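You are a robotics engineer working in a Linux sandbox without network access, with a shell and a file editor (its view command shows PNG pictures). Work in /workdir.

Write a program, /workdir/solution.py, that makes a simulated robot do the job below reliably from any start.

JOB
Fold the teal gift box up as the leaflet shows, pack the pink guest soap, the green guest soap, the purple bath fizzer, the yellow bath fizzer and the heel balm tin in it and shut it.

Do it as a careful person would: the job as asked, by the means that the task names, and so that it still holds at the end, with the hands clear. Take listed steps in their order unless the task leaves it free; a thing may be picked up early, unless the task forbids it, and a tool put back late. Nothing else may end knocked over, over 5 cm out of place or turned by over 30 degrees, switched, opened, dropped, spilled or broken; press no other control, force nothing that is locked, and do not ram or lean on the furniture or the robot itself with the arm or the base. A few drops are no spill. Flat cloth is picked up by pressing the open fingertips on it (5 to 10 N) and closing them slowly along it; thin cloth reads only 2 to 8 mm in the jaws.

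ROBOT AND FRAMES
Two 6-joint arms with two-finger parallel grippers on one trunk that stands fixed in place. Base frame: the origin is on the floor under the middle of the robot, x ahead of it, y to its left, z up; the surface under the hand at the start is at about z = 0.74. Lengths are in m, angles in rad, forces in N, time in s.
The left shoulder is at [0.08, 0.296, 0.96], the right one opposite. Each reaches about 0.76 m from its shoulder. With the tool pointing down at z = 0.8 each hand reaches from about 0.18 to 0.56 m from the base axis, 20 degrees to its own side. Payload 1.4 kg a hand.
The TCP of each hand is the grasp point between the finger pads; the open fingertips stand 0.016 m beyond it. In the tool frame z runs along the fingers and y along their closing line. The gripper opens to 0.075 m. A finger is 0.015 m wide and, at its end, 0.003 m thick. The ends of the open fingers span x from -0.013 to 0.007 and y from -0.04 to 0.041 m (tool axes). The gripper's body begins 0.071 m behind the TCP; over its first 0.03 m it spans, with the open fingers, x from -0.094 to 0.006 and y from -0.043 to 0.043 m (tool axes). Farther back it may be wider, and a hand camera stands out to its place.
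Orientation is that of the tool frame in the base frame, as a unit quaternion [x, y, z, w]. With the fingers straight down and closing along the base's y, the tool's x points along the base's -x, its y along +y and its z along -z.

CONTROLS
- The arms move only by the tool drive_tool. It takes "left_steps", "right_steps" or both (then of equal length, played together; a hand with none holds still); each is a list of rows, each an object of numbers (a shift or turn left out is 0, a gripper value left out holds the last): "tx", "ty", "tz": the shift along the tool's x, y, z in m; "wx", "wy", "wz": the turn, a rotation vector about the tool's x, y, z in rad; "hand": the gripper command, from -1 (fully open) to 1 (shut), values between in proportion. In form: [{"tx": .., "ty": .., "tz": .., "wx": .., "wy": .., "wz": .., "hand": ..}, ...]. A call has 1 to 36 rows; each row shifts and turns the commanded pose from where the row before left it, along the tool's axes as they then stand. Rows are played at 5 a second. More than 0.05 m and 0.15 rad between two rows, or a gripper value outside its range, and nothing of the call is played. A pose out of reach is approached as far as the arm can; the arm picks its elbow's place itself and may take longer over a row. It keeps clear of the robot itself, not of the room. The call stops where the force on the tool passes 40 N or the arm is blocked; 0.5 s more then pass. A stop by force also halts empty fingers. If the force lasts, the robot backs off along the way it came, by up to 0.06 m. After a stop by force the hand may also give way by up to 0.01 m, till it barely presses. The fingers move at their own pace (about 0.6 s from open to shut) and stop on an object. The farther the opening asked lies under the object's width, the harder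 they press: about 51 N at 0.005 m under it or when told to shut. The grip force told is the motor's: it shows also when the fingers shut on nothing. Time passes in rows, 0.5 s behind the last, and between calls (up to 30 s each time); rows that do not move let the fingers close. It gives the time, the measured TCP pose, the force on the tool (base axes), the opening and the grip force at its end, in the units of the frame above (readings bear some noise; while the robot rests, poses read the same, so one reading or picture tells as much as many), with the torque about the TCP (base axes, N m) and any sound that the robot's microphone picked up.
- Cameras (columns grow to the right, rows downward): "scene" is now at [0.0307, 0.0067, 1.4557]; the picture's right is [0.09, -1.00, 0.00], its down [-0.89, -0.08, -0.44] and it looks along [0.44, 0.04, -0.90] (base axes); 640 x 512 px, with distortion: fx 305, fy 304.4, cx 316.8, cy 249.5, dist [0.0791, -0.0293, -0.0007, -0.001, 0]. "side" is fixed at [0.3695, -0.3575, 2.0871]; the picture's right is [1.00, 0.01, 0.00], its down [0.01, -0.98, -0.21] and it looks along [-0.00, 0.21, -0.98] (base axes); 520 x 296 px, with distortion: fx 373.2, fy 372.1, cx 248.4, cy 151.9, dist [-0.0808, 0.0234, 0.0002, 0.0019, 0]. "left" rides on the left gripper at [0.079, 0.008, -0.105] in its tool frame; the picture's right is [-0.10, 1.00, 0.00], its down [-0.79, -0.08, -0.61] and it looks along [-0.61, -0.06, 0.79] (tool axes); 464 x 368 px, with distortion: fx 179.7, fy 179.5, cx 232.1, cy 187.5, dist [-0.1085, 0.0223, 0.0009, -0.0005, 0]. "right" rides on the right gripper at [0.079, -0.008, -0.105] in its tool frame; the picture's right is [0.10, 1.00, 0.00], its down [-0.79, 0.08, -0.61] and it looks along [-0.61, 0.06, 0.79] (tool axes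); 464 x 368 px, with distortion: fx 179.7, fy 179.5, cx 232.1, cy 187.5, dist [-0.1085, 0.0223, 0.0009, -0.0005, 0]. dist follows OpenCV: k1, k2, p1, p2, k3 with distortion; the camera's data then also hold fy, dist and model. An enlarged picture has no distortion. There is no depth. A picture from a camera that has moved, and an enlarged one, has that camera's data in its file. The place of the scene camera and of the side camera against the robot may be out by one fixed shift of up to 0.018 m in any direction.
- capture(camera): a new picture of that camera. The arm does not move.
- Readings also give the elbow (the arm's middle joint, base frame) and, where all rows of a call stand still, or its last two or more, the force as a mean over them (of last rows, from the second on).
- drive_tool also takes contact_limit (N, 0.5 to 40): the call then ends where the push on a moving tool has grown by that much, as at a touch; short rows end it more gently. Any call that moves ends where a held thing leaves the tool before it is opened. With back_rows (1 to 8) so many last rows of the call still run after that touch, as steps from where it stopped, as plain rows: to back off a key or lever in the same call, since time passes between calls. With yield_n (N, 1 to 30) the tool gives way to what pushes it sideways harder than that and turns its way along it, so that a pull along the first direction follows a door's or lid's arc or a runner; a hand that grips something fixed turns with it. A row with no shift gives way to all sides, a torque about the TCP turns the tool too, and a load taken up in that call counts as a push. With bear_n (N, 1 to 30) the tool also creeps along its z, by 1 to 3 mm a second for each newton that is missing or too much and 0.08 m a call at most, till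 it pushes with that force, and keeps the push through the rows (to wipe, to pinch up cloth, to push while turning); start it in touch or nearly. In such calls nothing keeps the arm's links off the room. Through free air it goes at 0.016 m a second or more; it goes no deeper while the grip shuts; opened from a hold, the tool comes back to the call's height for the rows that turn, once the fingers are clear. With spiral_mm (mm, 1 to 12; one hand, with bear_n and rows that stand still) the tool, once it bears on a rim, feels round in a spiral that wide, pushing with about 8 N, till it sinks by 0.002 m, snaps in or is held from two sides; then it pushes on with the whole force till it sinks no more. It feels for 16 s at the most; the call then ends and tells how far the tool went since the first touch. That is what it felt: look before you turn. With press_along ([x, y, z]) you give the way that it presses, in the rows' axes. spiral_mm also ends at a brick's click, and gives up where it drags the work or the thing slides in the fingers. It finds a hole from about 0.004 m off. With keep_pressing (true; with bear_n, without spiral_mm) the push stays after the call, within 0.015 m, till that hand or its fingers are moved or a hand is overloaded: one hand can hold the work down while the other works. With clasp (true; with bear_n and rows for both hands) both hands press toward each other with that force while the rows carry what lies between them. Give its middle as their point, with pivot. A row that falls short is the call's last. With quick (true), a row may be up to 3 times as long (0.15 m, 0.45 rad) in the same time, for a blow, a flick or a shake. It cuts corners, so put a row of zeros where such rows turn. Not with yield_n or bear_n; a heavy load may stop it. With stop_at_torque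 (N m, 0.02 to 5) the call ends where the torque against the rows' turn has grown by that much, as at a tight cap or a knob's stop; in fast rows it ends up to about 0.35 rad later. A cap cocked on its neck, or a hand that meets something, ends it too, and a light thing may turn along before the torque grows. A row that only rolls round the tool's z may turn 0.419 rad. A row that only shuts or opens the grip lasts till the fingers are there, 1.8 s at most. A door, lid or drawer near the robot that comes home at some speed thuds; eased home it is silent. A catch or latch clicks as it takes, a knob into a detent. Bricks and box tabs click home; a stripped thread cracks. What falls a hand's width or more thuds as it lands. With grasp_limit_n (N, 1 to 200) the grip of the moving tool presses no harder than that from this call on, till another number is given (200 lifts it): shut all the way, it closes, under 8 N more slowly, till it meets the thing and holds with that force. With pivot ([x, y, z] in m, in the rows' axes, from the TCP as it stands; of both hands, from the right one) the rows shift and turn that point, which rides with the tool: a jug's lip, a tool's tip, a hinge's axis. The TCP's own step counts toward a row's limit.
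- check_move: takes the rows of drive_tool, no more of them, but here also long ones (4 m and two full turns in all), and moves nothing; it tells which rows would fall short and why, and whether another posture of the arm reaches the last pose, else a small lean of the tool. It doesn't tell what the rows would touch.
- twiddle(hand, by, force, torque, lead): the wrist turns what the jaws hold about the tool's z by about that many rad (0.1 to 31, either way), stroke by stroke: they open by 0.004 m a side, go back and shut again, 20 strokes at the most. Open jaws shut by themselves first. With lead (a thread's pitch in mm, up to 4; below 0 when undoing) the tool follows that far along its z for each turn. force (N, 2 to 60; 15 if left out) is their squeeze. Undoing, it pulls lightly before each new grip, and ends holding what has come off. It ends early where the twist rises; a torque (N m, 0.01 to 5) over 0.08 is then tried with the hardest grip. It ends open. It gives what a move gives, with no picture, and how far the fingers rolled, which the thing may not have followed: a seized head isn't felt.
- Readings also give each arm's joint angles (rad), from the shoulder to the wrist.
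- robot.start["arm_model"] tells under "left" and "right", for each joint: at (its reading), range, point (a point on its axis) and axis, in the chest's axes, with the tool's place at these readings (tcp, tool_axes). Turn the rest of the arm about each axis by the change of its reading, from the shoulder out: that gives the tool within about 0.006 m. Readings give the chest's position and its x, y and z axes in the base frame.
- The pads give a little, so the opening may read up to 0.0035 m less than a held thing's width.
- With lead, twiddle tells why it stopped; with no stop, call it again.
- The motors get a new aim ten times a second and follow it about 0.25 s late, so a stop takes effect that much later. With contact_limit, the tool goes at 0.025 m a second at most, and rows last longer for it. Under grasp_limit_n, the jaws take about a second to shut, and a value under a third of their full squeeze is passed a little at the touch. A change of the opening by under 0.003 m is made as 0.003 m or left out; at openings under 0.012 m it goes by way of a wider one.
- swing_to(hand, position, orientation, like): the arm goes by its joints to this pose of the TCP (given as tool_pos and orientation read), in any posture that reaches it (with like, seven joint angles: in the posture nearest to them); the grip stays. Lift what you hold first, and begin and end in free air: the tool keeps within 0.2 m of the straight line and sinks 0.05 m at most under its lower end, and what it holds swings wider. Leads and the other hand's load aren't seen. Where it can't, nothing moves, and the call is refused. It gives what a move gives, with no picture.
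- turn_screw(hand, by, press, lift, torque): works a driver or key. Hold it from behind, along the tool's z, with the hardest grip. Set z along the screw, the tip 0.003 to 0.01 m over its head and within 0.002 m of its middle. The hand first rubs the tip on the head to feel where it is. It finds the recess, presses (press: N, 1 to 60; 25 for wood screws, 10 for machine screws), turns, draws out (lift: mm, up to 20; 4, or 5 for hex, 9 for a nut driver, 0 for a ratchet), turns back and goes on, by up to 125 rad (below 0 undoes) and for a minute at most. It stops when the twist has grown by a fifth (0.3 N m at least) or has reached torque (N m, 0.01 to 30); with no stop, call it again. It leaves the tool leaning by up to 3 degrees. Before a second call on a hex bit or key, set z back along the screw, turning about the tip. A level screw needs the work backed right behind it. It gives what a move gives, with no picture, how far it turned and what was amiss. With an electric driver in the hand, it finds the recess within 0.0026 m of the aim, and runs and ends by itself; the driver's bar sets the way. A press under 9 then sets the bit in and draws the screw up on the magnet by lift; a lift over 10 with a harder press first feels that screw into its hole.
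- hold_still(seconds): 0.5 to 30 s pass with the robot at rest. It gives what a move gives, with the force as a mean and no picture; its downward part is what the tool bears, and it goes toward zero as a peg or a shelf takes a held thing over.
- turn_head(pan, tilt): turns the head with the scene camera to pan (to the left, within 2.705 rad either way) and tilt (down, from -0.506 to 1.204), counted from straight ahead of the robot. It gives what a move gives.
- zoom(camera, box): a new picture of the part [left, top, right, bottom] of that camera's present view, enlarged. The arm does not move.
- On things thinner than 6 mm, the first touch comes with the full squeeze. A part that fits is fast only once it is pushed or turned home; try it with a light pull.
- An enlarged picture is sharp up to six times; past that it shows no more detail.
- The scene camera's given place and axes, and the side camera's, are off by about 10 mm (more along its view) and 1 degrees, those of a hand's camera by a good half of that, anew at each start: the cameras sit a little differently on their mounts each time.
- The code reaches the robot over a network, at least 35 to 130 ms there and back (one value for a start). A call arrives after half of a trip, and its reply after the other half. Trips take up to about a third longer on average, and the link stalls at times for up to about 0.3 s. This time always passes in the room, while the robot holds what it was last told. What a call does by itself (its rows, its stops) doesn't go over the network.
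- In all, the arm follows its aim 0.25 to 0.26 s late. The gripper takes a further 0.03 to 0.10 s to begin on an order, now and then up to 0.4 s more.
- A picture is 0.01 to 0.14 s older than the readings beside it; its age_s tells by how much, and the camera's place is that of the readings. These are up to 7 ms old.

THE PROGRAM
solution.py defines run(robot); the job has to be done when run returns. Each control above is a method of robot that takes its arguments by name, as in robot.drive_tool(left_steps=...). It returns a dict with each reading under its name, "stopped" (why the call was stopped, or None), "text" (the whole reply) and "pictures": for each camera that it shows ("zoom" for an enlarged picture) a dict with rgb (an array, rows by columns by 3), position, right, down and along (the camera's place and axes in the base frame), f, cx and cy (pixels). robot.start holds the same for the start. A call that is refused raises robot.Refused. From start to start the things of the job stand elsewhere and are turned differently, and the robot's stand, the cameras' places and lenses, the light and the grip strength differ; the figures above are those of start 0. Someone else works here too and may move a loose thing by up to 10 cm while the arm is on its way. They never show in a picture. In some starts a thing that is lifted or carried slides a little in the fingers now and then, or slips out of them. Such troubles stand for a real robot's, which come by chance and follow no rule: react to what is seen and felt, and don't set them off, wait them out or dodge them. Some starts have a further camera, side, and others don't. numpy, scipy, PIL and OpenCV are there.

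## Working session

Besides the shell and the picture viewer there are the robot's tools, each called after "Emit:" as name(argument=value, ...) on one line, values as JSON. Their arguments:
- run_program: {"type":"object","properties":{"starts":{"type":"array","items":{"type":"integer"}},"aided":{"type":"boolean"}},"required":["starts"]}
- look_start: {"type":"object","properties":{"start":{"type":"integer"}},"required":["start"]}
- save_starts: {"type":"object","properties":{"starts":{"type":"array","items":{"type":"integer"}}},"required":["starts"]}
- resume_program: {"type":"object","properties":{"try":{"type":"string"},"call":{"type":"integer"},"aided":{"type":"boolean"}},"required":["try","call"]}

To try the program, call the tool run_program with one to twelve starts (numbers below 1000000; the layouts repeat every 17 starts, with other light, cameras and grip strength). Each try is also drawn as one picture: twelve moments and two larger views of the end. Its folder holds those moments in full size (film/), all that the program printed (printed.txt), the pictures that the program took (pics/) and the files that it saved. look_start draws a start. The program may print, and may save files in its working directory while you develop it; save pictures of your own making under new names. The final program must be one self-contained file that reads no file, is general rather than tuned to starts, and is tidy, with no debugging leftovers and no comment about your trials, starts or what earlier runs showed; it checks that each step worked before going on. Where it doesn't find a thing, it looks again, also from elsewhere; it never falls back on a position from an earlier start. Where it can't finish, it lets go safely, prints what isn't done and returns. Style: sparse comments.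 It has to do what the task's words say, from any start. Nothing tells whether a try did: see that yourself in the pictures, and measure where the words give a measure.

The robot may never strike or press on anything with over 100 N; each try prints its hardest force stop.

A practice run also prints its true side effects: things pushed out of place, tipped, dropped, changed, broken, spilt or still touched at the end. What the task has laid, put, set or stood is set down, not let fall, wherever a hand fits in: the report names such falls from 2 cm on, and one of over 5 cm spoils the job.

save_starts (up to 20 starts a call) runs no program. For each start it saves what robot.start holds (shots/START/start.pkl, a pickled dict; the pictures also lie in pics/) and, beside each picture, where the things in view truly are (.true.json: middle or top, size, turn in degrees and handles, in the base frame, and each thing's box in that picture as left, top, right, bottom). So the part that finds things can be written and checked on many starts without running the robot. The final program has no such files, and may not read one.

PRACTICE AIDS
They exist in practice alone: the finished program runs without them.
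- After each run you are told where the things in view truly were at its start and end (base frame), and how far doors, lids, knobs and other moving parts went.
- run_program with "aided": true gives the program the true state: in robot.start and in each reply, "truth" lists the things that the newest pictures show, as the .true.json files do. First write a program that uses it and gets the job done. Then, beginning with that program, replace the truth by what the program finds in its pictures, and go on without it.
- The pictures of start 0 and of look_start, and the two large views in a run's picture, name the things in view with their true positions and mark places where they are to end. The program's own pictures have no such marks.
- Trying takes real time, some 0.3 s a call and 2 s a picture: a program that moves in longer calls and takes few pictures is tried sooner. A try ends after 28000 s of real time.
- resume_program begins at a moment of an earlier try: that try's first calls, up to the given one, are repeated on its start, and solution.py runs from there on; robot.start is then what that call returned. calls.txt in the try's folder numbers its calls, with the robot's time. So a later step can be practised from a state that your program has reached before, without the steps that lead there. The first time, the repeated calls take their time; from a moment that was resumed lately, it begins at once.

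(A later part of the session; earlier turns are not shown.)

```bash
cd /workdir; cat src/75_crease.py src/80_folder.py
```

```text
class Crease(NamedTuple):
    """A panel that the right hand bends up from the table: a point of its crease, the bearing and length of the
    panel from there, the bearing of the hand's camera, how far it may be bent, and how far the hand can roll and
    lean back."""
    name: str
    hinge: tuple
    bearing: float
    length: float
    camera: float
    furthest: float = 163
    roll: float = 55
    back: float = -10

    def along(self, angle):
        return np.array([cos(self.bearing) * cos(angle), sin(self.bearing) * cos(angle), sin(angle)])

    def hand(self, roll):
        return tool(self.bearing, roll, self.camera)

    def astride(self, roll, span, jaws, inside, press=0, share=0, pull=0):
        """One finger pressing on the card so far inside the crease, the other a span away with a share of the load."""
        R, across = self.hand(roll), span * self.along(roll)
        foot = np.r_[self.hinge, 4 + 2.5 * sin(max(roll, 0))] - inside * self.along(0)
        return At(foot + across / 2, R, jaws, -press * EZ - pull * self.along(0), (share - 1) * R[:, 1] @ across / 2)

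    def pinch(self, angle, radius, jaws, press=0):
        """The fingers on both faces of the panel."""
        return At(np.r_[self.hinge, 1.5] + radius * self.along(angle), self.hand(angle - 90), jaws, -press * EZ)


FAR_SIDE = Crease('far side', (91.5, -20), 0, 51.4, 270)
NEAR_SIDE = Crease('near side', (-91.5, -40), 180, 51.4, 270, 155, 48, -12)
FAR_WING = Crease('far wing', (87.3, -225), 0, 42.9, 90)
NEAR_WING = Crease('near wing', (-87.3, -225), 180, 42.9, 90, 163, 44, -12)
FLAP = Crease('flap', (-35, -285.5), -90, 45.5, 180, 103)
INNER = Crease('inner', (0, 139.4), 90, 49, 180, 50, 46)
PACKING_PLACE = 395, -85, 0


class Creaser(Bench):
    """Bends panels up with one hand. The card springs back by a third or more, so each bend goes well beyond."""

    def fold_up(self, crease, least, wanted=0):
        name, span, wedged_from, felt = crease.name, (crease.name, -3, 108), 0, 0

        def stroke():
            nonlocal wedged_from, felt
            # A panel that faces the scene camera looks much the same from 20 to 45 degrees.
            if crease.bearing == 0 and 15 < self.angles[name] < felt:
                self.angles[name] = felt
            angle, felt = self.angles[name], 0
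            if angle < np.clip(wedged_from + 2, 9, 18):
                wedged_from = 0
                self.lift(crease)
            elif angle < 47 + crease.back:
                wedged_from = angle
                self.wedge(crease)
                felt = min(self.angles[name], 40)
            else:
                self.bend_over(crease)

        self.persist(f'the {name} does not stay up', lambda: self.angles[name] >= least, stroke, span, tries=12)
        self.persist(None, lambda: self.angles[name] >= wanted, stroke, span, tries=1)

    def most_roll(self, most, waypoint):
        arm = self.rig.arms['right']
        return next((roll for roll in np.arange(most, 20, -2) if arm.reaches(self.box, waypoint(roll))), min(most, 20))

    def lift(self, crease):
        """Grips the flat panel between its edge and the groove of its crease, and rolls the hand."""
        at, wide, held = crease.astride, crease.length + 6, crease.length - 3
        most = self.most_roll(crease.roll, lambda roll: at(roll, held, 0, -3, 20, pull=4))
        self.approach('right', at(-4, wide, wide, 1).backed(12))
        self.go(right=[at(-4, wide, wide, 1)] + [at(-4, wide, wide, 1, 20, 0.7)] * 2, pace=3)
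        self.go(right=[at(-4, held + 2, 0, -1, 20, 0.7)] * 4 + [at(-3, held + 1, 0, -2, 20, 0.3, 4)], grip=18)
        self.go(right=[at(roll, held, 0, -3, 20, pull=4) for roll in np.r_[0:18:7j, 23:most:6j, [most] * 6]])
        self.go(right=[at(0.56 * most, held, None, -3, 20), at(0.46 * most, held, wide, -3, 10),
                       at(0.4 * most, held, wide, -3).backed(5), at(0, wide, wide, 0).backed(15),
                       at(0, wide, wide, 0).backed(70)])

    def wedge(self, crease):
        """The same for a panel that is part way up: its edge catches on the outer finger's pad."""
        at, wide = crease.astride, crease.length * cos(self.angles[crease.name]) + 14
        self.approach('right', at(0, wide, wide + 4, 6).backed(12))
        self.go(right=[at(0, wide, wide, 6, press) for press in (0, 1.5, 3, 4)], pace=3)
        self.go(right=[at(0, wide - 14, 0, -1, 4)] * 8, grip=10)
        held = min(self.rig.opening('right'), wide)
        caught = np.degrees(np.arccos(min(held / crease.length, 1)))
        held = held if held > 10 else wide - 16
        most = self.most_roll(min(crease.roll, crease.furthest - caught), lambda roll: at(roll, held, 0, 0, 18))
        self.angles[crease.name] = max(self.angles[crease.name], 0.6 * (caught + most - 20))
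        self.go(right=[at(0, held, 0, -2, 11)] + [at(roll, held, 0, 0, 18) for roll in np.r_[5:most:9j, [most] * 8]])
        self.go(right=[at(0.62 * most, held, None, 0, 18), at(0.52 * most, held, None, 0, 9),
                       at(0.42 * most, held, wide, 0).backed(5), at(0, held, wide, 0).backed(15),
                       at(0, held, wide, 0).backed(70)])

    def bend_over(self, crease):
        """Pinches the panel near its edge, turns it in as far as the hand can lean, and pries it down the rest."""
        angle, radius = self.angles[crease.name], crease.length - 15
        slant = 15 * abs(cos(angle - crease.back))

        def pry(to, press, roll):
            sunk = 7.5 * sin(to - 90 - roll) * crease.along(180 + roll)
            return crease.pinch(to, radius, 0, press)._replace(turn=crease.hand(roll)).shifted(sunk)

        most = self.most_roll(min(crease.furthest - 90, 45), lambda roll: pry(120 + roll, 21, roll))
        leaning, furthest = 90 + most, min(crease.furthest, 123 + most)
        around = At(crease.pinch(angle, radius, 0).point + slant / 2 * crease.along(crease.back),
                    crease.hand(crease.back), slant + 19)
        self.approach('right', around.backed(20)._replace(turn=crease.hand(-5)), 40)
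        self.go(right=[around] * 2, pace=10)
        self.go(right=[around._replace(jaws=0)] + [crease.pinch(90 + crease.back, radius, 0)] * 5, pace=6, grip=22)
        if self.rig.opening('right') < 1:
            self.angles[crease.name] = 0
            raise Snag('the panel is not in the jaws')
        self.go(right=[crease.pinch(to, radius, 0, np.interp(to, (90, 125), (1, 9)))
                       for to in np.r_[90:leaning:7j, leaning]])
        way_back = []
        if furthest > leaning:
            way = [pry(to, press, most) for to, press in np.linspace((leaning + 4, 12), (furthest, 21), 4)]
            self.go(right=way + way[-1:] * 2)
            way_back = [pry((leaning + furthest) / 2, 8, most), pry(leaning, 3, most)]
        self.rig.wait(4)
        free = min(98, leaning - 23)
        self.go(right=way_back + [crease.pinch(to, radius, 0) for to in np.linspace(min(leaning, 127), free, 5)]
                + [crease.pinch(free, radius, 30)] * 3 + [crease.pinch(free, radius + 50, 30)])

    def flatten(self, crease):
        """Folds a standing panel right over with the outer finger while the inner one holds the card down."""
        def at(roll, span, press=0, share=0):
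            return crease.astride(roll, span, span, crease.length + 4, press, share)

        self.approach('right', crease.astride(0, 75, 75, 25).backed(12))
        self.go(right=[at(8, 75).backed(8)])
        self.rig.settle('right')
        self.go(right=[at(8, 75), at(8, 75, 22)], pace=5)
        for roll, span, share in ((28, 60, 0.1), (35, 45, 0.3), (33, 32, 0.6),
                                  (25, 22, 0.8), (12, 17, 0.8), (4, 17, 0.8)):
            self.go(right=[at(roll, span, 22, share)], pace=3, swing=0.08, ease=True)
        self.rig.wait(4)
        self.go(right=[at(20, 30, 15, 0.6), at(25, 50, 11, 0.3), at(15, 72)], pace=5, ease=True)
        self.go(right=[at(15, 72).backed(80)])

    def carry(self, place):
        """Slides the box to a place by a side wall that is up."""
        def slide():
            walls = [wall for wall in (FAR_SIDE, NEAR_SIDE) if self.angles[wall.name] > 45]
            wall = walls[-int(self.box.at[0] - self.origin[0] > 410)]
            held, free = wall.pinch(85, 25, 0), wall.pinch(85, 25, 30 + max(80 - self.angles[wall.name], 0))
            self.approach('right', free.backed(35), 30)
            self.go(right=[free] + [held] * 6, grip=25)
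            self.box = place
            self.go(right=[held] * 2 + [free] * 3 + [free.backed(65)], pace=12, swing=0.06)

        self.persist('the box does not come along', lambda: self.box.apart(place) < 22, slide)


def yz(angle):
    return np.array([0, cos(angle), sin(angle)])


def on_front(front, radius):
    """The point of the front wall where the left hand works, so far from its foot."""
    return np.array([-10, 81.6, 1.5]) + radius * yz(front)


def on_lid(back, lid, x, radius, above):
    """A point so far from the lid's hinge and so far off its inner face."""
    way = 180 - back - lid
    return np.array([x, -81.6, 1.5]) + 50.9 * yz(180 - back) + radius * yz(way) + above * yz(way - 90)


def on_flap(back, lid, flap, x, radius, outside=0):
    return on_lid(back, lid, x, 153 + radius * cos(flap) + outside * sin(flap),
                  radius * sin(flap) - outside * cos(flap))


def across_front(lean, pitch):
    """A hand that closes across the front wall, its fingers leaning toward the back wall and away from the robot."""
    return about(EX, -lean) @ tool(0, pitch)


def squeeze(y, lean=0, press=0, jaws=0):
    """The left hand low down on both the front wall and the inner one."""
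    return At((-10, y, 17), across_front(lean, 28), jaws, -press * EZ)


FRONT_RANGES = ('front', 0, 95), ('inner', -50, 110)
ON_BASE = At((0, -45, 4), across_front(-25, 15), 0)


class Folder(Creaser):
    """The leaflet's steps."""

    def fold_sides(self):
        ahead = self.box.moved(*NEAR_SIDE.hinge).at[0] - self.origin[0]
        self.fold_up(NEAR_SIDE._replace(back=np.interp(ahead, (340, 400), (-12, -30))) if ahead > 305 else FAR_SIDE, 62)
        if self.angles['near side'] < 82:
            self.carry(self.before_robot(405, -200, 0))
            self.fold_up(NEAR_SIDE, 76, 82)
        self.carry(self.before_robot(385, -200, -7))
        self.fold_up(FAR_SIDE, 76, 82)

    def fold_ears(self):
        # Once the ears stand, the hand no longer gets at the inner wall's crease.
        self.fold_up(INNER, 12)
        for side, (place, sy) in product((FAR_SIDE, NEAR_SIDE), (('front', 1), ('back', -1))):
            ear = side.name.replace('side', place + ' ear')
            self.persist(f'the {ear} does not stay in', lambda: self.angles[ear] >= 78,
                         lambda: self.turn_ear(side, ear, sy), (ear, -25, 110))

    def turn_ear(self, side, ear, sy):
        if sy > 0 and self.angles[ear] < 10:
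            self.fold_up(side, 74)
        # The hand bears on the side wall, so the near one must be well back from the table's edge.
        self.carry(self.before_robot(380 if side is FAR_SIDE else 410, -200, -3))
        sx, start, lean = cos(side.bearing), self.angles[ear] - 3, 90 - self.angles[side.name]
        radius = 42 if sx > 0 else 32

        def at(angle, jaws, press=0, height=35, lean=4):
            wall = about(EY, lean * sx)
            point = (91.5 * sx, 78.4 * sy, 1.5) + wall @ (-sx * radius * sin(angle), sy * radius * cos(angle), height)
            pitch = np.interp(height, (40, 85), (22, 8)) * (sx > 0)
            R = wall @ tool(camera=180 + sx * sy * (max(angle, 12) - 90)) @ about(EY, -pitch)
            return At(point, R, jaws, -press * EZ)

        self.approach('right', at(start, 44, height=85, lean=lean), 0)
        self.go(right=[at(start, 44, lean=lean)] + [at(start + 9, 0)] * 6 + [at(start + 15, 0)] * 2,
                swing=0.12, grip=45)
        if self.rig.opening('right') < 1:
            raise Snag('the ear is not in the jaws')
        self.go(right=[at(angle, 0, np.interp(angle, (12, 30), (2, 9))) for angle in np.linspace(start + 21, 152, 18)])
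        self.rig.wait(4)
        self.go(right=[at(angle, 0, np.interp(angle, (85, 130), (0, 9))) for angle in np.linspace(152, 88, 9)]
                + [at(88, 30)] * 3 + [at(88, 30, height=85)])

    def hook(self):
        return self.angles['top'] + self.angles['inner']

    def hooked(self):
        """Whether the front wall is creased enough for a finger to get under it."""
        return self.angles['front'] >= 9 and self.angles['top'] > 0 and self.hook() >= 50

    def raise_front(self):
        self.carry(self.before_robot(385, -200, -3))
        self.persist('the top of the front wall takes no crease', self.hooked, self.crease_top, *FRONT_RANGES)
        self.rig.clicks = 0

    def lock_front(self):
        self.persist('the tabs do not click into their slots',
                     lambda: self.rig.clicks >= 2 and self.angles['front'] >= 80,
                     lambda: self.roll_over() if self.hooked() else self.crease_top(), *FRONT_RANGES, tries=6)
        self.loose = {ear: (45, 110) for ear in ('far back ear', 'near back ear')}
        for locked in ('front', 'top', 'inner', 'far side', 'near side', 'far front ear', 'near front ear'):
            self.angles[locked] = 89.5
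        self.look()

    def hold_base(self):
        if 'right' not in self.holding:
            self.approach('right', ON_BASE.shifted(80 * EZ), 0)
            self.go(right=[ON_BASE.shifted(10 * EZ)])
            self.holding.add('right')
            self.go(right=[ON_BASE, ON_BASE._replace(push=-24 * EZ)], pace=5)

    def crease_top(self):
        """Pulls the front wall up by the inner one, then bends it at the first of the two creases between them,
        which is the stiffer and would not give by itself."""
        def pinch(front, way, jaws, pull=0, radius=26):
            R = across_front(90 - way, np.interp(way, (35, 60), (8, 25)))
            return At(on_front(front, 57.8) + radius * yz(way), R, jaws, pull * yz(front + 90))

        def deep(front, way, jaws, press=0, radius=-1):
            R = across_front(90 - way, np.interp(way, (45, 60, 105), (12, 20, 38)))
            return At(on_front(front, 50.8) + radius * yz(way), R, jaws, press * yz(front - 90))

        self.hold_base()
        front, way = self.angles['front'], self.angles['front'] + self.hook()
        if way < 35:
            way_in = [pinch(0, 40, 28)._replace(point=(-10, y, z) + 14 * yz(130))
                      for y, z in ((205, 60), (200, 12), (178, 7), (168, 10))] + [pinch(0, 40, 0)] * 6
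        else:
            way_in = [pinch(front, way, 28, radius=85), pinch(front, way, 28)] + [pinch(front, way, 0)] * 6
        self.approach('left', way_in[0], 0)
        self.go(left=way_in[1:], grip=35)
        self.go(left=[pinch(5, 42, 0, 3), pinch(15, 48, 0, 4)] + [pinch(55, 66, 0, 4)] * 3 + [pinch(28, 50, 0)],
                pace=8, swing=0.12)
        self.go(left=[pinch(26, 48, 20)] * 3 + [deep(25, 48, 20, radius=15)] + [deep(25, 48, 20)] * 2
                + [deep(25, 48, 0)] * 6, pace=10)
        self.go(left=[deep(20, 70, 0, 4), deep(14, 92, 0, 6)] + [deep(8, 112, 0, 8)] * 2, pace=5, swing=0.12)
        self.rig.wait(3)
        self.go(left=[deep(30, 114, 0, 2)] + [deep(60, 116, 0, -1)] * 2, pace=8)
        self.rig.wait(3)
        self.angles.update(front=18, top=49, inner=20)
        self.go(left=[deep(42, 100, 0)] + [deep(42, 100, 30)] * 3 + [deep(42, 100, 30, radius=75)], swing=0.12)

    def roll_over(self):
        """The outer finger raises the front wall, and the inner one rolls the inner wall down."""
        def under(front, radius, lean, jaws, push=(0, 0), gap=1.5):
            return At(on_front(front, radius) + gap * yz(front - 90) - jaws / 2 * yz(-lean),
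                      across_front(lean, np.interp(lean, (30, 55), (25, 8))), jaws, (0, *push))

        self.hold_base()
        front = np.clip(self.angles['front'], 17, 70)
        self.approach('left', under(57, 138, 25, 75), 0)
        self.go(left=[under(front + 10, 98, 45, 75), under(front, 62, 52, 75, gap=10)])
        self.go(left=[under(front, 40, 52, 75, gap=min(front - 11, 10))], pace=10)
        gently = {'pace': 6, 'swing': 0.08, 'ease': True}
        self.rig.servo(self.box, 'left', [under(55, 40, 50, 75, (-2, 1)), under(72, 40, 48, 75, (-4, 1)),
                                          under(85, 39, 45, 75, (-5, 0)), under(88, 38, 43, 52, (-3, 0))], **gently)
        self.angles.update(front=50, top=45, inner=65)
        # A front wall pushed past upright levers the ears in, and the inner wall jams on them; so the hand eases off.
        for ease in (0, 1, 2.5, 4):
            self.go(left=[under(90, 34, 38, 48, (ease, -2), 2.5)] * 2, **gently)
            self.go(left=[under(90, 31, 28, 46, (ease + 1, -6), 2.5)] * 2, **gently)
            if self.tip('left')[2] < 42 + 2 * ease:
                break
        else:
            raise Snag('the inner wall does not get past the ears')
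        self.go(left=[under(90, 21, 15, 38, (-1, -5), 2.5)] + [under(90, 19, 2, 27, (0, -4), 3)] * 2,
                right=[ON_BASE._replace(push=-14 * EZ)], **gently)
        self.draw_home()
        self.seat_tabs()

    def draw_home(self):
        if self.tip('left')[2] > 20:
            self.go(left=[squeeze(71, 2, 7, 28)] * 8)
        way_home = [squeeze(y, lean) for y, lean in ((72, 1), (74, 5), (76, 8), (77, 7), (78, 3), (78, 0), (78, 0))]
        self.go(left=[squeeze(70, -4, 1.5)] * 3 + way_home, pace=3, swing=0.12, grip=200)
        for lean in (-5, 4, -6, 0) * 3:
            if self.rig.opening('left') > 10:
                self.go(left=[squeeze(78, lean, 3).shifted(-EZ)] * 3, swing=0.12)
        if not 6 < self.rig.opening('left') < 12:
            raise Snag('the inner wall is not home')

    def seat_tabs(self):
        """The right hand presses on top of the wall while the left one eases its grip, till both tabs have clicked."""
        rig, at = self.rig, At((68, 76, 55), tool(145, 20, 110), 0)
        beside = at.backed(40).shifted(-150 * EY)
        way = [ON_BASE, ON_BASE.shifted(85 * EZ), beside._replace(turn=ON_BASE.turn), beside, at.backed(40)]
        self.go(left=[squeeze(78, 0, 3)] * 2, grip=15)
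        self.go(right=way)
        rig.settle('right')
        for attempt in range(3):
            if attempt:
                self.draw_home()
            self.box = self.box.moved(0, self.tip('left')[1] - 78.5)
            self.go(right=[at.backed(10)])
            rig.settle('right')
            presses = [at._replace(push=-force * EZ) for force in (6, 15, 22)]
            rig.servo(self.box, 'right', [at.backed(4)] * 2 + presses, most=26, pace=4)
            self.go(left=[squeeze(78, 0, 3)] * 4, grip=5)
            self.go(left=[squeeze(78, jaws=28)] * 5, grip=200)
            self.go(right=[at._replace(push=-28 * EZ)] * 5 + [at.backed(1), at.backed(15)])
            if rig.clicks >= 2:
                break
        else:
            self.go(right=way[::-1] + [ON_BASE._replace(push=-12 * EZ)], pace=15)
            raise Snag('the tabs are not in')
        self.angles.update(front=89, top=89, inner=90)
        self.go(right=[at.backed(40), beside])
        self.go(left=[squeeze(78, jaws=30).shifted(75 * EZ)])
        self.holding = set()
        rig.park('left')

    def fold_wing(self, wing):
        self.fold_up(wing, 70)
        self.persist(f'the {wing.name} does not stay up', lambda: self.angles[wing.name] >= 90,
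                     lambda: self.flatten(wing._replace(camera=270 - wing.bearing)), (wing.name, 45, 120), tries=2)

    def fold_lid(self):
        self.fold_wing(FAR_WING)
        self.carry(self.before_robot(385, -170, 8))
        self.fold_wing(NEAR_WING)
        self.fold_up(FLAP, 48)
        self.fold_wing(NEAR_WING)
        self.carry(self.before_robot(*PACKING_PLACE))
        self.fold_wing(FAR_WING)

    def nudge_ear(self, sx):
        at = At((45 * sx, -110, 35), tool(camera=220 if sx > 0 else 180), 0)
        self.approach('right', at, 55)
        self.go(right=[at.shifted(41 * EY)] * 3 + [at, at.backed(55)], pace=15)

    def raise_back(self):
        self.loose.update({'far wing': (80, 110), 'near wing': (80, 110), 'flap': (45, 95)})
        for ear, sx in (('far back ear', 1), ('near back ear', -1)):
            self.persist(None, lambda: self.angles[ear] >= 83, lambda: self.nudge_ear(sx), (ear, 45, 110), tries=2)
        ranges = ('back', 0, 90), ('lid', -15, 30)
        self.persist('the lid does not stay off the table', lambda: self.lid_height() > 45, self.lift_lid, *ranges)
        self.persist('the back wall does not stay up', lambda: self.lid_height() > 100, self.push_back_up, *ranges)
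        self.release()

    def lid_height(self):
        return on_lid(self.angles['back'], self.angles['lid'], 0, 135, 0)[2]

    def hold_front(self):
        if 'left' not in self.holding:
            at = At((-30, 78, 32), across_front(-1, 35), 0)
            self.approach('left', at._replace(jaws=30).shifted(45 * EZ), 0, 110)
            self.holding.add('left')
            self.go(left=[at._replace(jaws=30)] + [at] * 6 + [at._replace(push=-8 * EZ)], pace=25, grip=45)

    def lift_lid(self):
        """Lifts the lid by its flap, so that it stays high enough for a finger to get behind it."""
        def pinch(back, lid, flap, jaws, pull=0, radius=27):
            R = tool(90, 90 - back - lid - flap)
            return At(on_flap(back, lid, flap, -25, radius), R, jaws, pull * yz(90 - back - lid))

        self.hold_front()
        now = self.angles['back'], self.angles['lid'], self.angles['flap']
        self.approach('right', pinch(*now, 30, radius=60), 30)
        self.go(right=[pinch(*now, 30)] + [pinch(*now, 0)] * 6, grip=20)
        self.go(right=[pinch(20, 5, 60, 0, 1.5), pinch(40, 8, 55, 0, 1.5), pinch(62, 8, 45, 0, 1.5)], pace=12)
        self.rig.wait(3)
        self.angles.update(back=24)
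        self.go(right=[pinch(45, 3, 55, 0), pinch(27, 0, 60, 0)] + [pinch(27, 0, 60, 30)] * 3
                + [pinch(27, 0, 60, 30, radius=80)], pace=12)

    @staticmethod
    def behind(back, lid, radius, push=0, gap=4, drag=0):
        """The shut right hand with its tip on the outside of the lid."""
        way = 180 - back - lid
        return At(on_lid(back, lid, 0, radius, -gap), tool(90, 38), 0, push * (yz(way - 90) - drag * yz(way)))

    def way_behind(self):
        back, lid = self.angles['back'], self.angles['lid']
        near = self.behind(back, lid, 135, gap=35)
        return [At((-20, -315, 170), tool(90, 10), 0), At((-10, -320, max(near.point[2], 70)), tool(90, 30), 0), near]

    def get_behind(self):
        self.approach('right', self.way_behind()[0], 0)
        self.go(right=self.way_behind()[1:])

    def push_back_up(self):
        behind = self.behind
        self.hold_front()
        self.get_behind()
        self.go(right=[behind(self.angles['back'] + 12, 2, 132, 0.5, 12), behind(54, 4, 132, 1),
                       behind(70, 6, 132, 1.5), behind(88, 9, 130, 2), behind(90, 14, 130, 2.3)], pace=10)
        self.rig.wait(4)
        self.angles.update(back=38, lid=0)
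        self.go(right=[behind(70, 3, 135), behind(45, 0, 138)] + self.way_behind()[::-1], pace=15)

    def shut_lid(self):
        pressed = False

        def attempt():
            nonlocal pressed
            tucked = self.lid_turn() >= 160
            if tucked:
                self.press_lid()
            else:
                self.tuck_flap()
            pressed = tucked

        self.persist('the lid does not stay shut', lambda: pressed and self.lid_turn() >= 177.5, attempt,
                     ('back', 20, 92), ('lid', -10, 96), ('flap', 45, 95), tries=7)

    def lid_turn(self):
        return self.angles['back'] + self.angles['lid']

    def bring_lid_over(self):
        """The right hand pushes the lid over the box, which the left one keeps from sliding."""
        stop = At((-10, 85, 44), tool(-90, 60), 0)
        self.approach('left', stop.shifted(15 * EY), 45, 95)
        self.go(left=[stop])
        self.holding.add('left')
        self.get_behind()
        back, lid = self.angles['back'], self.angles['lid']
        for to_back, to_lid, radius, push in ((70, 3, 136, 1), (88, 6, 132, 1.8), (90, 20, 126, 2.3),
                                              (90, 35, 118, 2.3), (90, 55, 108, 2.3)):
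            self.go(right=[self.behind(max(back, to_back), max(lid, to_lid), radius, push, drag=0.4)], pace=10)
        self.angles.update(back=88, lid=55)
        self.loose.update(back=(20, 95), lid=(-10, 100))
        if self.fit(self.rig.zoom(self.corners(), 35), ['lid']) and self.lid_turn() < 133:
            raise Snag('the lid has caught on something')
        self.go(left=[stop.shifted((0, 40, 11))])

    def tuck_flap(self):
        """The left hand bends the flap in and leads it down behind the inner wall; the right one backs the box."""
        rig = self.rig

        def span(point, push=(0, 0), lean=23, jaws=49, finger=1):
            R = across_front(lean, 20)
            return At(point - finger * jaws / 2 * R[:, 1], R, jaws, (0, *push), finger * jaws / 2)

        def flap(lid, angle, gap=2.5):
            return on_flap(90, lid, angle, -10, 28, gap)

        def backing(y, z, push=0):
            return At((0, y, z), tool(90, 38), 0, push * EY)

        def feel_box():
            self.box = self.box.moved(0, self.tip('right')[1] + 84.5)

        self.bring_lid_over()
        self.go(left=[span(point, lean=40) for point in ((-10, 135, 135), flap(55, 60, 20), flap(55, 60, 10))])
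        rig.settle('left')
        self.go(left=[span(flap(56, 70), (-0.7, -1.5), 40)] * 2, pace=5)
        self.go(right=[backing(-40, 120), backing(-105, 70), backing(-100, 42),
                       backing(-85, 42), backing(-85, 42, 0.5)], pace=15)
        self.go(left=[span(flap(60, 88), (-2, -1), 28)] * 2, right=[backing(-85, 42, 1.5)] * 2, pace=5, swing=0.12)
        feel_box()
        self.go(left=[span((-10, 66, 93), (-2.5, -1))], right=[backing(-85, 42, 2.5)] * 2, pace=5)
        feel_box()
        rig.servo(self.box, 'left', [span((-10, 66, z), (-2.5, -2)) for z in (86, 76, 66, 56)], pace=5)
        self.angles.update(back=87, lid=92, flap=88)
        self.go(left=[span((-10, 72, 56), (-1, -2), 12, 53), span((-10, 76, 57), (0, -2), 0, 56)],
                pace=4, swing=0.05, ease=True)
        self.go(left=[span((-10, 20, 54), (0, -4), -3, 56, -1)] * 2, right=[backing(-87, 42)] * 2, swing=0.05)
        rig.wait(4)
        away = [span((-10, y, z), (0, 0), lean, 56, -1) for y, z, lean in ((22, 72, 0), (60, 120, 12), (220, 150, 12))]
        self.go(left=away, right=[backing(-100, 44), backing(-280, 100)], pace=15)
        self.holding = set()

    def press_lid(self):
        def at(height, press=0):
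            return At((0, 45, height), tool(90, 15), 0, -press * EZ)

        self.approach('right', at(85), 25)
        self.rig.servo(self.box, 'right', [at(70, 1), at(62, 2), at(57, 2.5), at(57, 2.5)], most=6, pace=4)
        self.rig.wait(2)
        self.angles.update(back=87, lid=93, flap=88)
        self.go(right=[at(58), at(90)], pace=10)
        self.rig.park('right')
```

```bash
cd /workdir; cat src/10_geometry.py src/20_arm.py src/90_run.py; grep -n -E "^#2(6[5-9]|7[0-9]) |^27[0-9]" runs/125_start1060/calls.txt | cut -c1-250 | head; ls runs/125_start1060 runs/125_start1060/film
```

```text
"""Folds the teal gift box, packs the five bath treats in it and shuts it.

Arms and cameras are reckoned in metres and radians, the work in millimetres and degrees. The box's
frame lies under the middle of its base, X away from the robot and Y toward the front wall."""
import re
from contextlib import suppress
from itertools import product
from typing import NamedTuple

import cv2
import numpy as np
from scipy.ndimage import map_coordinates
from scipy.optimize import least_squares
from scipy.spatial.transform import Rotation as Rot

HANDS = ('left', 'right')
TABLE = 0.74
TIP = np.array([0.001, 0.0, 0.016])
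EX, EY, EZ = np.eye(3)


class Snag(Exception):
    """A move did not go through; the step may be tried again."""


class Stuck(Exception):
    """The job cannot go on."""


def unit(v):
    v = np.asarray(v, float)
    return v / np.linalg.norm(v)


def cos(degrees):
    return np.cos(np.radians(degrees))


def sin(degrees):
    return np.sin(np.radians(degrees))


def turn(vector):
    return cv2.Rodrigues(np.array(vector, float))[0]


def about(axis, degrees):
    return turn(unit(axis) * np.radians(degrees))


def rotvec(R):
    return Rot.from_matrix(R).as_rotvec()


def tool(toward=0, lean=0, camera=180):
    """A hand that points down with its camera on one bearing, then leans its fingers toward another."""
    return about([sin(toward), -cos(toward), 0], lean) @ about(EZ, camera) @ np.diag([1.0, -1.0, -1.0])


class Frame:
    """A place and bearing on the table."""

    def __init__(self, x=0.0, y=0.0, yaw=0.0):
        self.at, self.yaw, self.R = np.array([x, y, 0.0]), yaw, about(EZ, yaw)

    def world(self, points):
        return (np.asarray(points, float) @ self.R.T + self.at) / 1000 + TABLE * EZ

    def local(self, points):
        return ((points - TABLE * EZ) * 1000 - self.at) @ self.R

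    def outside(self, half_size, point):
        """How far a point of the table lies outside an oblong round this place."""
        return (abs((point - self.at) @ self.R)[:2] - half_size).max()

    def moved(self, x, y, yaw=0.0):
        return Frame(*(self.at + self.R @ [x, y, 0])[:2], self.yaw + yaw)

    def apart(self, other):
        """How far the two differ at the worst, within 150 mm of their middles."""
        return np.linalg.norm(self.at - other.at) + 150 * abs(np.radians(self.yaw - other.yaw))


ROOM = Frame()


class Chain:
    """Kinematics of one arm."""

    def __init__(self, model, chest):
        keep = [i for i, a in enumerate(model['axis']) if np.linalg.norm(a) > 0.5]
        self.keep = keep
        self.at = np.array(model['at'])[keep]
        self.lo, self.hi = (np.array(model['range'])[keep] + (0.01, -0.01)).T
        self.lo[2] = max(self.lo[2], 0.5)  # The elbow keeps off full stretch.
        self.points = np.array(model['point'])[keep] + chest
        self.axes = np.array([unit(model['axis'][i]) for i in keep])
        self.tcp = np.array(model['tcp']) + chest
        u, _, vt = np.linalg.svd(np.array(model['tool_axes']).T)
        self.R = u @ vt

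    def forward(self, q):
        R, t = np.eye(3), np.zeros(3)
        points, axes = np.empty((6, 3)), np.empty((6, 3))
        for i in range(6):
            points[i], axes[i] = R @ self.points[i] + t, R @ self.axes[i]
            Q = cv2.Rodrigues(axes[i] * (q[i] - self.at[i]))[0]
            R, t = Q @ R, Q @ (t - points[i]) + points[i]
        return R @ self.tcp + t, R @ self.R, points, axes

    def inverse(self, p, R, q):
        q = np.array(q, float)
        for _ in range(40):
            pq, Rq, points, axes = self.forward(q)
            e = np.r_[p - pq, 0.2 * cv2.Rodrigues(R @ Rq.T)[0].ravel()]
            miss = np.linalg.norm(e)
            if miss < 1e-4:
                break
            J = np.vstack([np.cross(axes, pq - points).T, 0.2 * axes.T])
            dq = np.linalg.solve(J.T @ J + 1e-4 * np.eye(6), J.T @ e)
            q = np.clip(q + dq * min(1, 0.4 / np.abs(dq).max()), self.lo, self.hi)
        return q, miss


class Arm(Chain):
    """One arm, with a model of how far its hand truly is from where it is read.

    The error is linear in joint offsets, a shift and lean of the arm's foot, sag under its own
    weight, link lengths, and the seat of the hand camera."""

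    MASSES = np.array([1.47, 0.98, 0.47, 0.40, 0.65])
    STIFFNESS = np.array([80.0, 80.0, 80.0, 10.0, 10.0, 10.0])
    FLEX = np.array([0.0025, 0.0011, 0.0014, 0.005, 0.006, 0.003])
    BULGES = ((0.087, 0, -0.117), 0.048), ((-0.046, 0, -0.169), 0.08)
    TRUNK_CORNER = 0.148, 0.848
    OWN = 17
    strain = np.zeros(6)

    def __init__(self, name, start):
        super().__init__(start['arm_model'][name], np.array(start['chest position']))
        self.name = name
        self.shoulder = self.points[0].copy()
        self.forget()
        self.update(start)
        self.aim = self.read

    def forget(self):
        self.info = np.eye(self.OWN + 6)
        self.sum = np.zeros(self.OWN + 6)
        self.sum[11:15] = 1.0
        self.error = self.sum.copy()

    def update(self, reply):
        h = self.name
        self.read = (np.array(reply[h + '_tool_pos']), Rot.from_quat(reply[h + '_orientation']).as_matrix())
        self.q = np.array(reply[h + '_joint angles'])[self.keep]
        self.force = np.array(reply.get(h + '_mean force', reply[h + '_contact_force']))
        self.width = reply[h + '_grip_width']

    def basis(self, q):
        p, R, P, A = self.forward(q)
        centres = np.array([(P[1] + P[2]) / 2, (P[2] + P[3]) / 2, P[4], P[5], p + R @ [-0.04, 0, -0.08]])
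        weights = np.outer(self.MASSES, [0, 0, -9.81])
        load = [np.cross(centres[j - 1:] - P[j], weights[j - 1:]).sum(0) @ A[j] for j in range(1, 5)]
        J = np.vstack([np.cross(A, p - P).T, A.T])
        E = np.eye(3)
        return np.c_[0.03 * J,
                     np.vstack([E * [0.03, 0.03, 0.015], 0 * E]),
                     0.02 * np.vstack([np.cross(E, p - P[0]).T, E])[:, :2],
                     J[:, 1:5] * load * [0.0008, 0.001, 0.003, 0.003],
                     0.004 * np.vstack([np.c_[P[2] - P[1], P[3] - P[2]], np.zeros((3, 2))])]

    def offset(self, q):
        d = self.basis(q) @ self.error[:self.OWN]
        return d[:3], turn(d[3:])

    @property
    def pose(self):
        """Where the TCP truly is."""
        d, D = self.offset(self.q)
        (at, Q), (to, S) = self.forward(self.q)[:2], self.forward(self.q - self.strain)[:2]
        return self.read[0] + d + to - at, S @ Q.T @ D @ self.read[1]

    @property
    def tip(self):
        p, R = self.pose
        return p + R @ TIP

    def aim_for(self, p, R, q, push=None, point=TIP):
        """The command that truly brings the TCP to this pose and makes the tip push with this force,
        the joint angles there and the shortfall."""
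        for _ in range(2):
            d, D = self.offset(q)
            aim = p - d, D.T @ R
            q, miss = self.inverse(*aim, q)
        self.strain = np.zeros(6)
        if push is not None and np.any(push):
            at, Q, P, A = self.forward(q)
            torque = np.cross(A, at + Q @ point - P) @ push
            self.strain = torque * self.FLEX
            to, S = self.forward(q + torque / self.STIFFNESS + self.strain)[:2]
            aim = aim[0] + to - at, S @ Q.T @ aim[1]
        return aim, q, miss

    def aim_tip(self, point, R, q, push, finger):
        """The command for the fingertips, and its joint angles. At the wrist's limit, the fingers lean outward."""
        for lean in (*range(0, 32, 2), 0):
            S = about(np.cross(point - self.shoulder, EZ), lean) @ R
            aim, there, miss = self.aim_for(point - S @ TIP, S, q, push, TIP + finger / 1000 * EY)
            if miss < 0.001:
                break
        return aim, there

    def reaches(self, frame, at):
        """Whether the arm gets there with some reach to spare and with the hand off the trunk."""
        R, strain = frame.R @ at.turn, self.strain
        p = frame.world(at.point) - R @ TIP
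        (aim, S), q, _ = self.aim_for(p, R, self.at, frame.R @ at.push, TIP + at.finger / 1000 * EY)
        miss = self.aim_for(p + 0.011 * unit((p - self.shoulder) * (1, 1, 0)), R, q)[2]
        self.strain = strain
        return miss < 0.001 and all(np.linalg.norm(np.maximum((aim + S @ middle)[::2] - self.TRUNK_CORNER, 0)) > radius
                                    for middle, radius in self.BULGES)

    def compliance(self, point):
        p, R, P, A = self.forward(self.q)
        J = np.cross(A, p + R @ point - P).T
        return J * (1 / self.STIFFNESS + self.FLEX) @ J.T

    def step_to(self, pose):
        p, R = self.aim
        return np.r_[R.T @ (pose[0] - p), rotvec(R.T @ pose[1])]

    def row(self, step, jaws=None):
        """The row of drive_tool for this step, which from now on counts as made."""
        p, R = self.aim
        self.aim = p + R @ step[:3], R @ turn(step[3:])
        row = dict(zip(('tx', 'ty', 'tz', 'wx', 'wy', 'wz'), map(float, step)))
        return row if jaws is None else {**row, 'hand': float(np.clip(1 - jaws / 37.5, -1, 1))}

    def camera_basis(self, view):
        p, R = self.read
        B = self.basis(self.q)
        B[:3] += np.cross(B[3:].T, view.given[0] - p).T
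        return np.c_[B, np.block([[0.005 * R, 0 * R], [0 * R, 0.011 * R]])]

    def place_camera(self, view):
        view.shift(self.camera_basis(view) @ self.error)

    def learn(self, A, y, cov):
        """Takes in a measurement and gives what is left unexplained of it."""
        W = np.linalg.inv(cov)
        self.info += A.T @ W @ A
        self.sum += A.T @ W @ y
        self.error = np.linalg.solve(self.info, self.sum)
        return y - A @ self.error

    def learn_seat(self, view, pixels):
        """Takes in where the hand camera sees the tips of its own open fingers."""
        p, R = self.read
        corners = p + np.array([[0.0062, s * (self.width / 2 + 0.0013), 0.0157] for s in (-1, 1)]) @ R.T
        seat = self.camera_basis(view)
        seat[:, :self.OWN] = 0

        def seen(e):
            view.shift(seat @ e)
            return view.project(corners)[0].ravel()

        e = np.zeros(len(self.error))
        for _ in range(3):
            A = np.array([(seen(e + 0.01 * d) - seen(e)) / 0.01 for d in np.eye(len(e))]).T
            y = pixels.ravel() - seen(e) + A @ e
            e = np.linalg.solve(A.T @ A + 0.2 * np.eye(len(e)), A.T @ y)
        self.learn(A, y, np.eye(4) * (view.f / 900) ** 2)


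class Job(Folder, Packer):
    def get_ready(self):
        self.find_box()
        self.origin = np.zeros(2)
        for hand in HANDS:
            self.calibrate(hand)
        self.survey()

    def steps(self):
        return [('find the box and the tray', self.get_ready),
                ('make room for folding', self.make_room),
                ('fold the sides up', self.fold_sides),
                ('fold the ears in', self.fold_ears),
                ('raise the front wall', self.raise_front),
                ('roll the inner wall over and lock its tabs', self.lock_front),
                ("fold the lid's wings and flap up", self.fold_lid),
                ('raise the back wall', self.raise_back),
                ('pack the treats', self.pack),
                ('shut the lid', self.shut_lid),
                ('put the tray back', self.put_tray_back)]

    def work_through(self, step):
        """A step that snags between its own attempts is taken up again from where things stand."""
        for _ in range(2):
            try:
                return step()
            except Snag:
                self.set_down()
        step()


def run(robot):
    job = Job(Rig(robot))
    steps = job.steps()
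    try:
        while steps:
            job.work_through(steps[0][1])
            steps.pop(0)
        print('The box is folded, packed and shut.')
    except (Snag, Stuck, robot.Refused) as trouble:
        print(f'Stopped: {trouble}. Not done: ' + '; '.join(name for name, _ in steps) + '.')
        job.set_down()
    try:
        job.rig.park(*HANDS)
    except Snag as trouble:
        print(f'The hands are not parked: {trouble}.')
270:270 519.8 s drive_tool
271:271 521.5 s drive_tool
272:272 522.5 s drive_tool
273:273 523.3 s drive_tool
274:274 524.5 s drive_tool
275:275 525.9 s drive_tool
276:276 527.2 s drive_tool
277:277 528.6 s drive_tool
278:278 529.5 s drive_tool
279:279 531.7 s drive_tool
runs/125_start1060:
calls.txt
film
film.png
log.pkl
mark_174.pkl
mark_228.pkl
mark_247.pkl
mark_61.pkl
mark_62.pkl
pics
printed.txt
solution.py
trace.txt

runs/125_start1060/film:
00_0s.png
01_21s.png
02_60s.png
03_83s.png
04_122s.png
05_154s.png
06_219s.png
07_275s.png
08_383s.png
09_481s.png
10_626s.png
11_678s.png
```

```bash
cd /workdir; grep -l "would meet" runs/*/trace.txt | wc -l; grep -c "would meet" runs/*/trace.txt | grep -v ":0" | tail -30; cat build.sh; cat dev/shim.py 2>/dev/null | head -150; ls dev
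```

```text
6
runs/091_start6/trace.txt:5
runs/091_start9/trace.txt:9
runs/122_start1049/trace.txt:3
runs/122_start341/trace.txt:4
runs/125_start1060/trace.txt:11
runs/125_start1063/trace.txt:10
#!/bin/bash
# build.sh final | build.sh [RESUME|-] [LAST] [mainfile]
cd /workdir
if [ "$1" = final ]; then cat src/*.py > solution.py; else
R=None; [ -n "$1" ] && [ "$1" != - ] && R="'$1'"
(cat src/*.py dev/shim.py; echo "RESUME=$R; LAST=${2:-None}; MAIN=None"; [ -n "$3" ] && cat $3) > solution.py; fi
python -m py_compile solution.py


import pickle, io, sys, time, traceback
np.set_printoptions(suppress=True,linewidth=200,precision=1)
TN={'front wall':'front','right side':'near side','left side':'far side','right front ear':'near front ear','left front ear':'far front ear','right back ear':'near back ear','left back ear':'far back ear','wall top':'top','inner wall':'inner','back wall':'back','lid':'lid','lid flap':'flap','right lid wing':'near wing','left lid wing':'far wing'}
sh=lambda n:''.join(w[0] for w in n.split()) if ' ' in n else n
D=dict(n=0,truth={},told={},tie=None); LOG=[]; JOB=[]; TR=[]
I=lambda v:','.join(f'{e:.0f}' for e in np.array(v)+0.0)
def tr(*a):
    TR.append(' '.join(map(str,a)))
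def tbox():
    b=D['truth'].get('')
    return b and Frame(b['centre'][0]*1000,b['centre'][1]*1000,b['yaw']%360-180)
def where():
    f=sys._getframe(1); out=[]
    while f:
        if isinstance(f.f_locals.get('self'),Bench) and not f.f_code.co_name.startswith(('_','<','go')): out.append(f.f_code.co_name)
        f=f.f_back
    return out[0] if out else ''
def wrap(cls,name):
    def deco(f):
        old=getattr(cls,name); setattr(cls,name,lambda s,*a,**k:f(old,s,*a,**k))
    return deco
@wrap(Rig,'call')
def _(old,s,control,**kw):
    r=old(s,control,**kw); D['n']+=1
    T={t['name'].replace('teal gift box','').strip():t for t in r.get('truth') or []}; D['truth'].update(T); D['fresh']=set(T)
    j=JOB[0]
    LOG.append(dict(n=D['n'],name=control,kw=kw,r={k:v for k,v in r.items() if k!='pictures' or control in('zoom','capture')},fix=s.scene_shift,bal=s.balance,box=j.box and (*j.box.at[:2],j.box.yaw),ang=dict(j.angles),loose=set(j.loose),pose={h:a.pose for h,a in s.arms.items()},err={h:a.error for h,a in s.arms.items()}))
    new={sh(TN[k]):t['now'] for k,t in sorted(T.items()) if k in TN and abs(t['now']-D['told'].get(sh(TN[k]),0))>1.5}; D['told'].update(new)
    txt=' '.join(f'{k}={v:.0f}' for k,v in new.items())
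    if '' in T:
        b=tbox(); t=f"[{I([*b.at[:2],b.yaw])} t{T['']['tilt']}]"
        if t!=D.get('tb'): D['tb']=t; txt=t+' '+txt
    ex=' | '.join(l for l in r['text'].split('\n') if not l.startswith(('t:','left_','right_','chest','head pan','left joints allow','right joints allow','stops so far')))[:170] if control in('drive_tool','hold_still') else ''
    F=j.box or ROOM
    hs=' '.join(f"{h[0]} {I(F.local(a.tip))} e={I(F.R.T@(a.tip-s.goals[h].point)*1000)} F={I(F.R.T@a.force)} w={a.width*1000:.1f}/{s.reply[h+'_grasp_force']:.0f}" for h,a in s.arms.items() if h+'_steps' in kw or kw.get('hand')==h)
    tr(f"#{D['n']} {where()} {'' if control=='drive_tool' else control}",hs,txt,ex)
    return r
@wrap(Rig,'plan')
def _(old,s,hand,frame,way,*a):
    rows=old(s,hand,frame,way,*a)
    if CHECK: CHECK(s,hand,rows)
    return rows
CHECK=None
@wrap(BoxFit,'misfit')
def _(old,s):
    m=old(s)
    if not s.doubt: TR[-1]+=f' glance={m:.3f}'; return m
    G,A=s.state(); T={TN[k]:t['now'] for k,t in D['truth'].items() if k in TN}; b=tbox(); e=''
    if b and '' in D['fresh']:
        if D['tie'] is None: D['tie']=(G.at,b.at,b.yaw-G.yaw)
        g0,b0,dy=D['tie']; e='err'+str(np.r_[(about(EZ,dy)@(G.at-g0)+b0-b.at)[:2],G.yaw+dy-b.yaw])
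    tr(f"   fit {I([*G.at[:2],G.yaw])} moved{s.x[:3]} {e} mis={m:.3f} d={max(s.doubt['x'],s.doubt['y']):.1f}",' '.join(f"{sh(k)}{A[k]:.0f}"+(f"/{T[k]:.0f}" if k in T and abs(T[k]-A[k])>2.5 else '')+('?' if s.doubt[k]>3 else '') for k in s.loose))
    return m
@wrap(Arm,'learn')
def _(old,s,A,y,cov):
    k=np.repeat([1000,57.3],3) if len(y)==6 else 1; pre=y-A@s.error; r=old(s,A,y,cov); tr('   learn',pre*k,r*k); return r
class P(pickle.Pickler):
    def persistent_id(s,o):
        if isinstance(o,type) and globals().get(o.__name__) is o and o.__module__==Rig.__module__: return o.__name__
        if o is JOB[0].rig.robot: return 'ROBOT'
class U(pickle.Unpickler):
    def persistent_load(s,n): return globals()[n]
def mark(name):
    j=JOB[0]; j.rig.wait(0.5); P(open(f'mark_{D["n"]}.pkl','wb')).dump((j,D,name)); tr('MARK',name,D['n'],'t',j.rig.reply['t'])
    print(f"{name}@{D['n']}",end=' ')
def run(robot):
    global ROBOT
    ROBOT=robot; first=0
    if RESUME:
        j,d,first=min((U(open(f'/workdir/runs/{r}.pkl','rb')).load() for r in RESUME.split(',')),key=lambda m:abs(m[0].rig.reply['t']-robot.start['t'])); D.update(d)
    else: j=Job(Rig(robot))
    JOB.append(j)
    try:
        if MAIN: MAIN(j)
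        else:
            for k,(name,step) in list(enumerate(j.steps()))[first:LAST]:
                step(); mark(k+1)
    except (Snag,Stuck) as e:
        print('GAVE UP',D['n'],repr(e)); tr('GAVE UP',repr(e))
    except Exception as e: print('CRASH',D['n'],repr(e)); tr(traceback.format_exc()[-1500:])
    finally:
        pickle.dump(LOG,open('log.pkl','wb')); open('trace.txt','w').write('\n'.join(TR)+'\n')
arm.py
base.py
box.py
e.py
e1.py
e2.py
errfit.py
errfit2.py
exp_lib.py
flatfit.py
guardfit.py
hull.py
kp.py
m1.py
m_all.py
m_drop.py
m_ear.py
m_resync.py
m_snag.py
m_tin.py
ops.py
plant.py
probe.py
reach.py
rect0.py
shim.py
tmpfit.py
view.py
```

```bash
cd /workdir; for r in 091_start6 091_start9 122_start1049 122_start341; do echo $r; grep "would meet" runs/$r/trace.txt | cut -c1-230 | head -3; done; cat sig.py; ls runs | tail -40 | tr '\n' ' '; ls runs/124_start1060; cat dev/hull.py | head -60
```

```text
091_start6
#442 approach  l -32,86,113 e=-2,8,36 F=1,-2,1 w=30.4/0  left hand out of reach, approached as far as the arm can: row 14 (row 14: the arm would meet the other arm; short by 0.007 m and 0.017 rad)
#443 release  l -32,86,112 e=14,0,-61 F=1,1,1 w=46.3/0  left hand out of reach, approached as far as the arm can: row 5 (row 5: the arm would meet the other arm; short by 0.01 m and 0.0 rad)
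#514 put  l 1,-32,78 e=1,4,0 F=-2,3,-1 w=39.0/11  left hand out of reach, approached as far as the arm can: row 14 (row 14: the arm would meet the other arm; short by 0.003 m and 0.0 rad)
091_start9
#281 approach  r -12,-8,106 e=-12,-84,14 F=2,-0,-1 w=0.0/42  right hand out of reach, approached as far as the arm can: row 6 (row 6: the arm would meet the other arm; short by 0.005 m and 0.052 rad)
#282 release  l -40,93,124 e=8,7,-61 F=-0,2,-1 w=56.5/0  left hand out of reach, approached as far as the arm can: row 5 (row 5: the arm would meet the other arm; short by 0.009 m and 0.0 rad) | the right forearm leant on somet
#285 approach  r 36,43,116 e=-9,-33,24 F=-1,-2,0 w=0.0/42  right hand out of reach, approached as far as the arm can: row 6 (row 6: the arm would meet the other arm; short by 0.012 m and 0.087 rad)
122_start1049
#206 approach  r 87,-24,143 e=194,-134,58 F=-0,0,1 w=44.0/0  right hand out of reach, approached as far as the arm can: row 10 (row 10: the arm would meet the robot's body; short by 0.007 m and 0.035 rad) | stopped in row 11 (righ
#211 approach  r 82,-16,143 e=189,-126,58 F=-2,0,-1 w=44.0/0  right hand out of reach, approached as far as the arm can: row 10 (row 10: the arm would meet the robot's body; short by 0.005 m and 0.017 rad) | stopped in row 11 (rig
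#216 approach  r 69,-22,144 e=177,-133,59 F=-1,-1,-0 w=44.0/0  right hand out of reach, approached as far as the arm can: row 10 (row 10: the arm would meet the robot's body; short by 0.011 m and 0.052 rad) | stopped in row 10 (ri
122_start341
#193 turn_ear  r -104,112,70 e=-17,2,33 F=-1,-3,2 w=44.3/0  right hand out of reach, approached as far as the arm can: row 1 (row 1: the arm would meet the robot's body; short by 0.008 m and 0.0 rad)
#201 turn_ear  r -108,110,79 e=-16,-0,42 F=0,1,2 w=44.3/0  right hand out of reach, approached as far as the arm can: row 1 (row 1: the arm would meet the robot's body; short by 0.018 m and 0.0 rad)
#209 turn_ear  r -109,111,80 e=-18,1,43 F=-1,-0,1 w=44.3/0  right hand out of reach, approached as far as the arm can: row 1 (row 1: the arm would meet the robot's body; short by 0.019 m and 0.0 rad)
# sig.py RUNPREFIX: drives between pictures (c = capture, S = swing_to)
import sys,glob
for p in sys.argv[1:]:
  for d in sorted(glob.glob(f'runs/{p}*')):
    out=[];n=0;s=''
    for l in open(d+'/calls.txt'):
        k=l.split()[-1]
        if k=='swing_to': s='S'
        if k in('zoom','capture'): out.append(f"{n}{s}{'c' if k=='capture' else ''}"+(f"@{l.split()[0]}" if n>14 else ''));n=0;s=''
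        else: n+=1
    print(d[5:],' '.join(out[24:]))
114_start1039 115_start1039 116_start332 117_start332 118_start332 119_start311 119_start325 119_start326 119_start329 119_start330 119_start333 119_start335 119_start336 119_start339 119_start341 120_start325 121_start333 122_start1010 122_start1013 122_start1033 122_start1049 122_start326 122_start339 122_start341 122_start349 123_start1049 124_start1050 124_start1053 124_start1055 124_start1056 124_start1057 124_start1059 124_start1060 124_start1061 124_start1062 124_start1063 124_start1064 124_start1066 125_start1060 125_start1063 calls.txt
film
film.png
pics
printed.txt
solution.py
HULL = np.array([[2, -1, 11, 6], [19, -1, -11, 18], [-14, 0, -36, 15], [-23, 0, -56, 17], [-90, -5, -45, 16],
                 [-15, 40, -74, 18], [-8, -36, -72, 15], [-60, 33, -83, 19], [-83, -30, -80, 22],
                 [-43, -10, -130, 31], [-46, -2, -169, 42], [87, 7, -117, 23], [40, 1, -103, 10],
                 [69, 1, 77, 43], [51, 1, 36, 37], [2, 2, 5, 58], [59, 0, -1, 36], [118, -1, -3, 35]]) / 1000
HULL_LINK = np.array([0] * 13 + [1] * 3 + [2] * 2)


def gap_to_trunk(balls):
    reach = np.hypot(np.maximum(balls[:, 0] - 0.1475, 0), np.maximum(balls[:, 2] - 0.848, 0))
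    return (reach - HULL[:, 3]).min() - 0.014


def gap_between(a, b):
    return (np.linalg.norm(a[:, None] - b, axis=2) - HULL[:, 3:] - HULL[:, 3]).min() + 0.019


def hull(self, q):
    """Centres of the balls (HULL) that stand for the hand, the wrist and the forearm."""
    p, R, P, A = self.forward(q)
    out = np.sign(A[4] @ (P[4] - P[3])) * A[4]
    down = np.cross(out, A[3])
    back = unit(P[2] - P[3])
    origins = np.array([p, P[3], P[3]])
    frames = np.array([R * [1, 1 if self.name == 'left' else -1, 1],
                       np.c_[out, A[3], down * np.sign(down @ (P[4] - P[3]))],
                       np.c_[back, A[3], np.cross(back, A[3])]])
    return origins[HULL_LINK] + np.einsum('kij,kj->ki', frames[HULL_LINK], HULL[:, :3])

Arm.hull=hull
```

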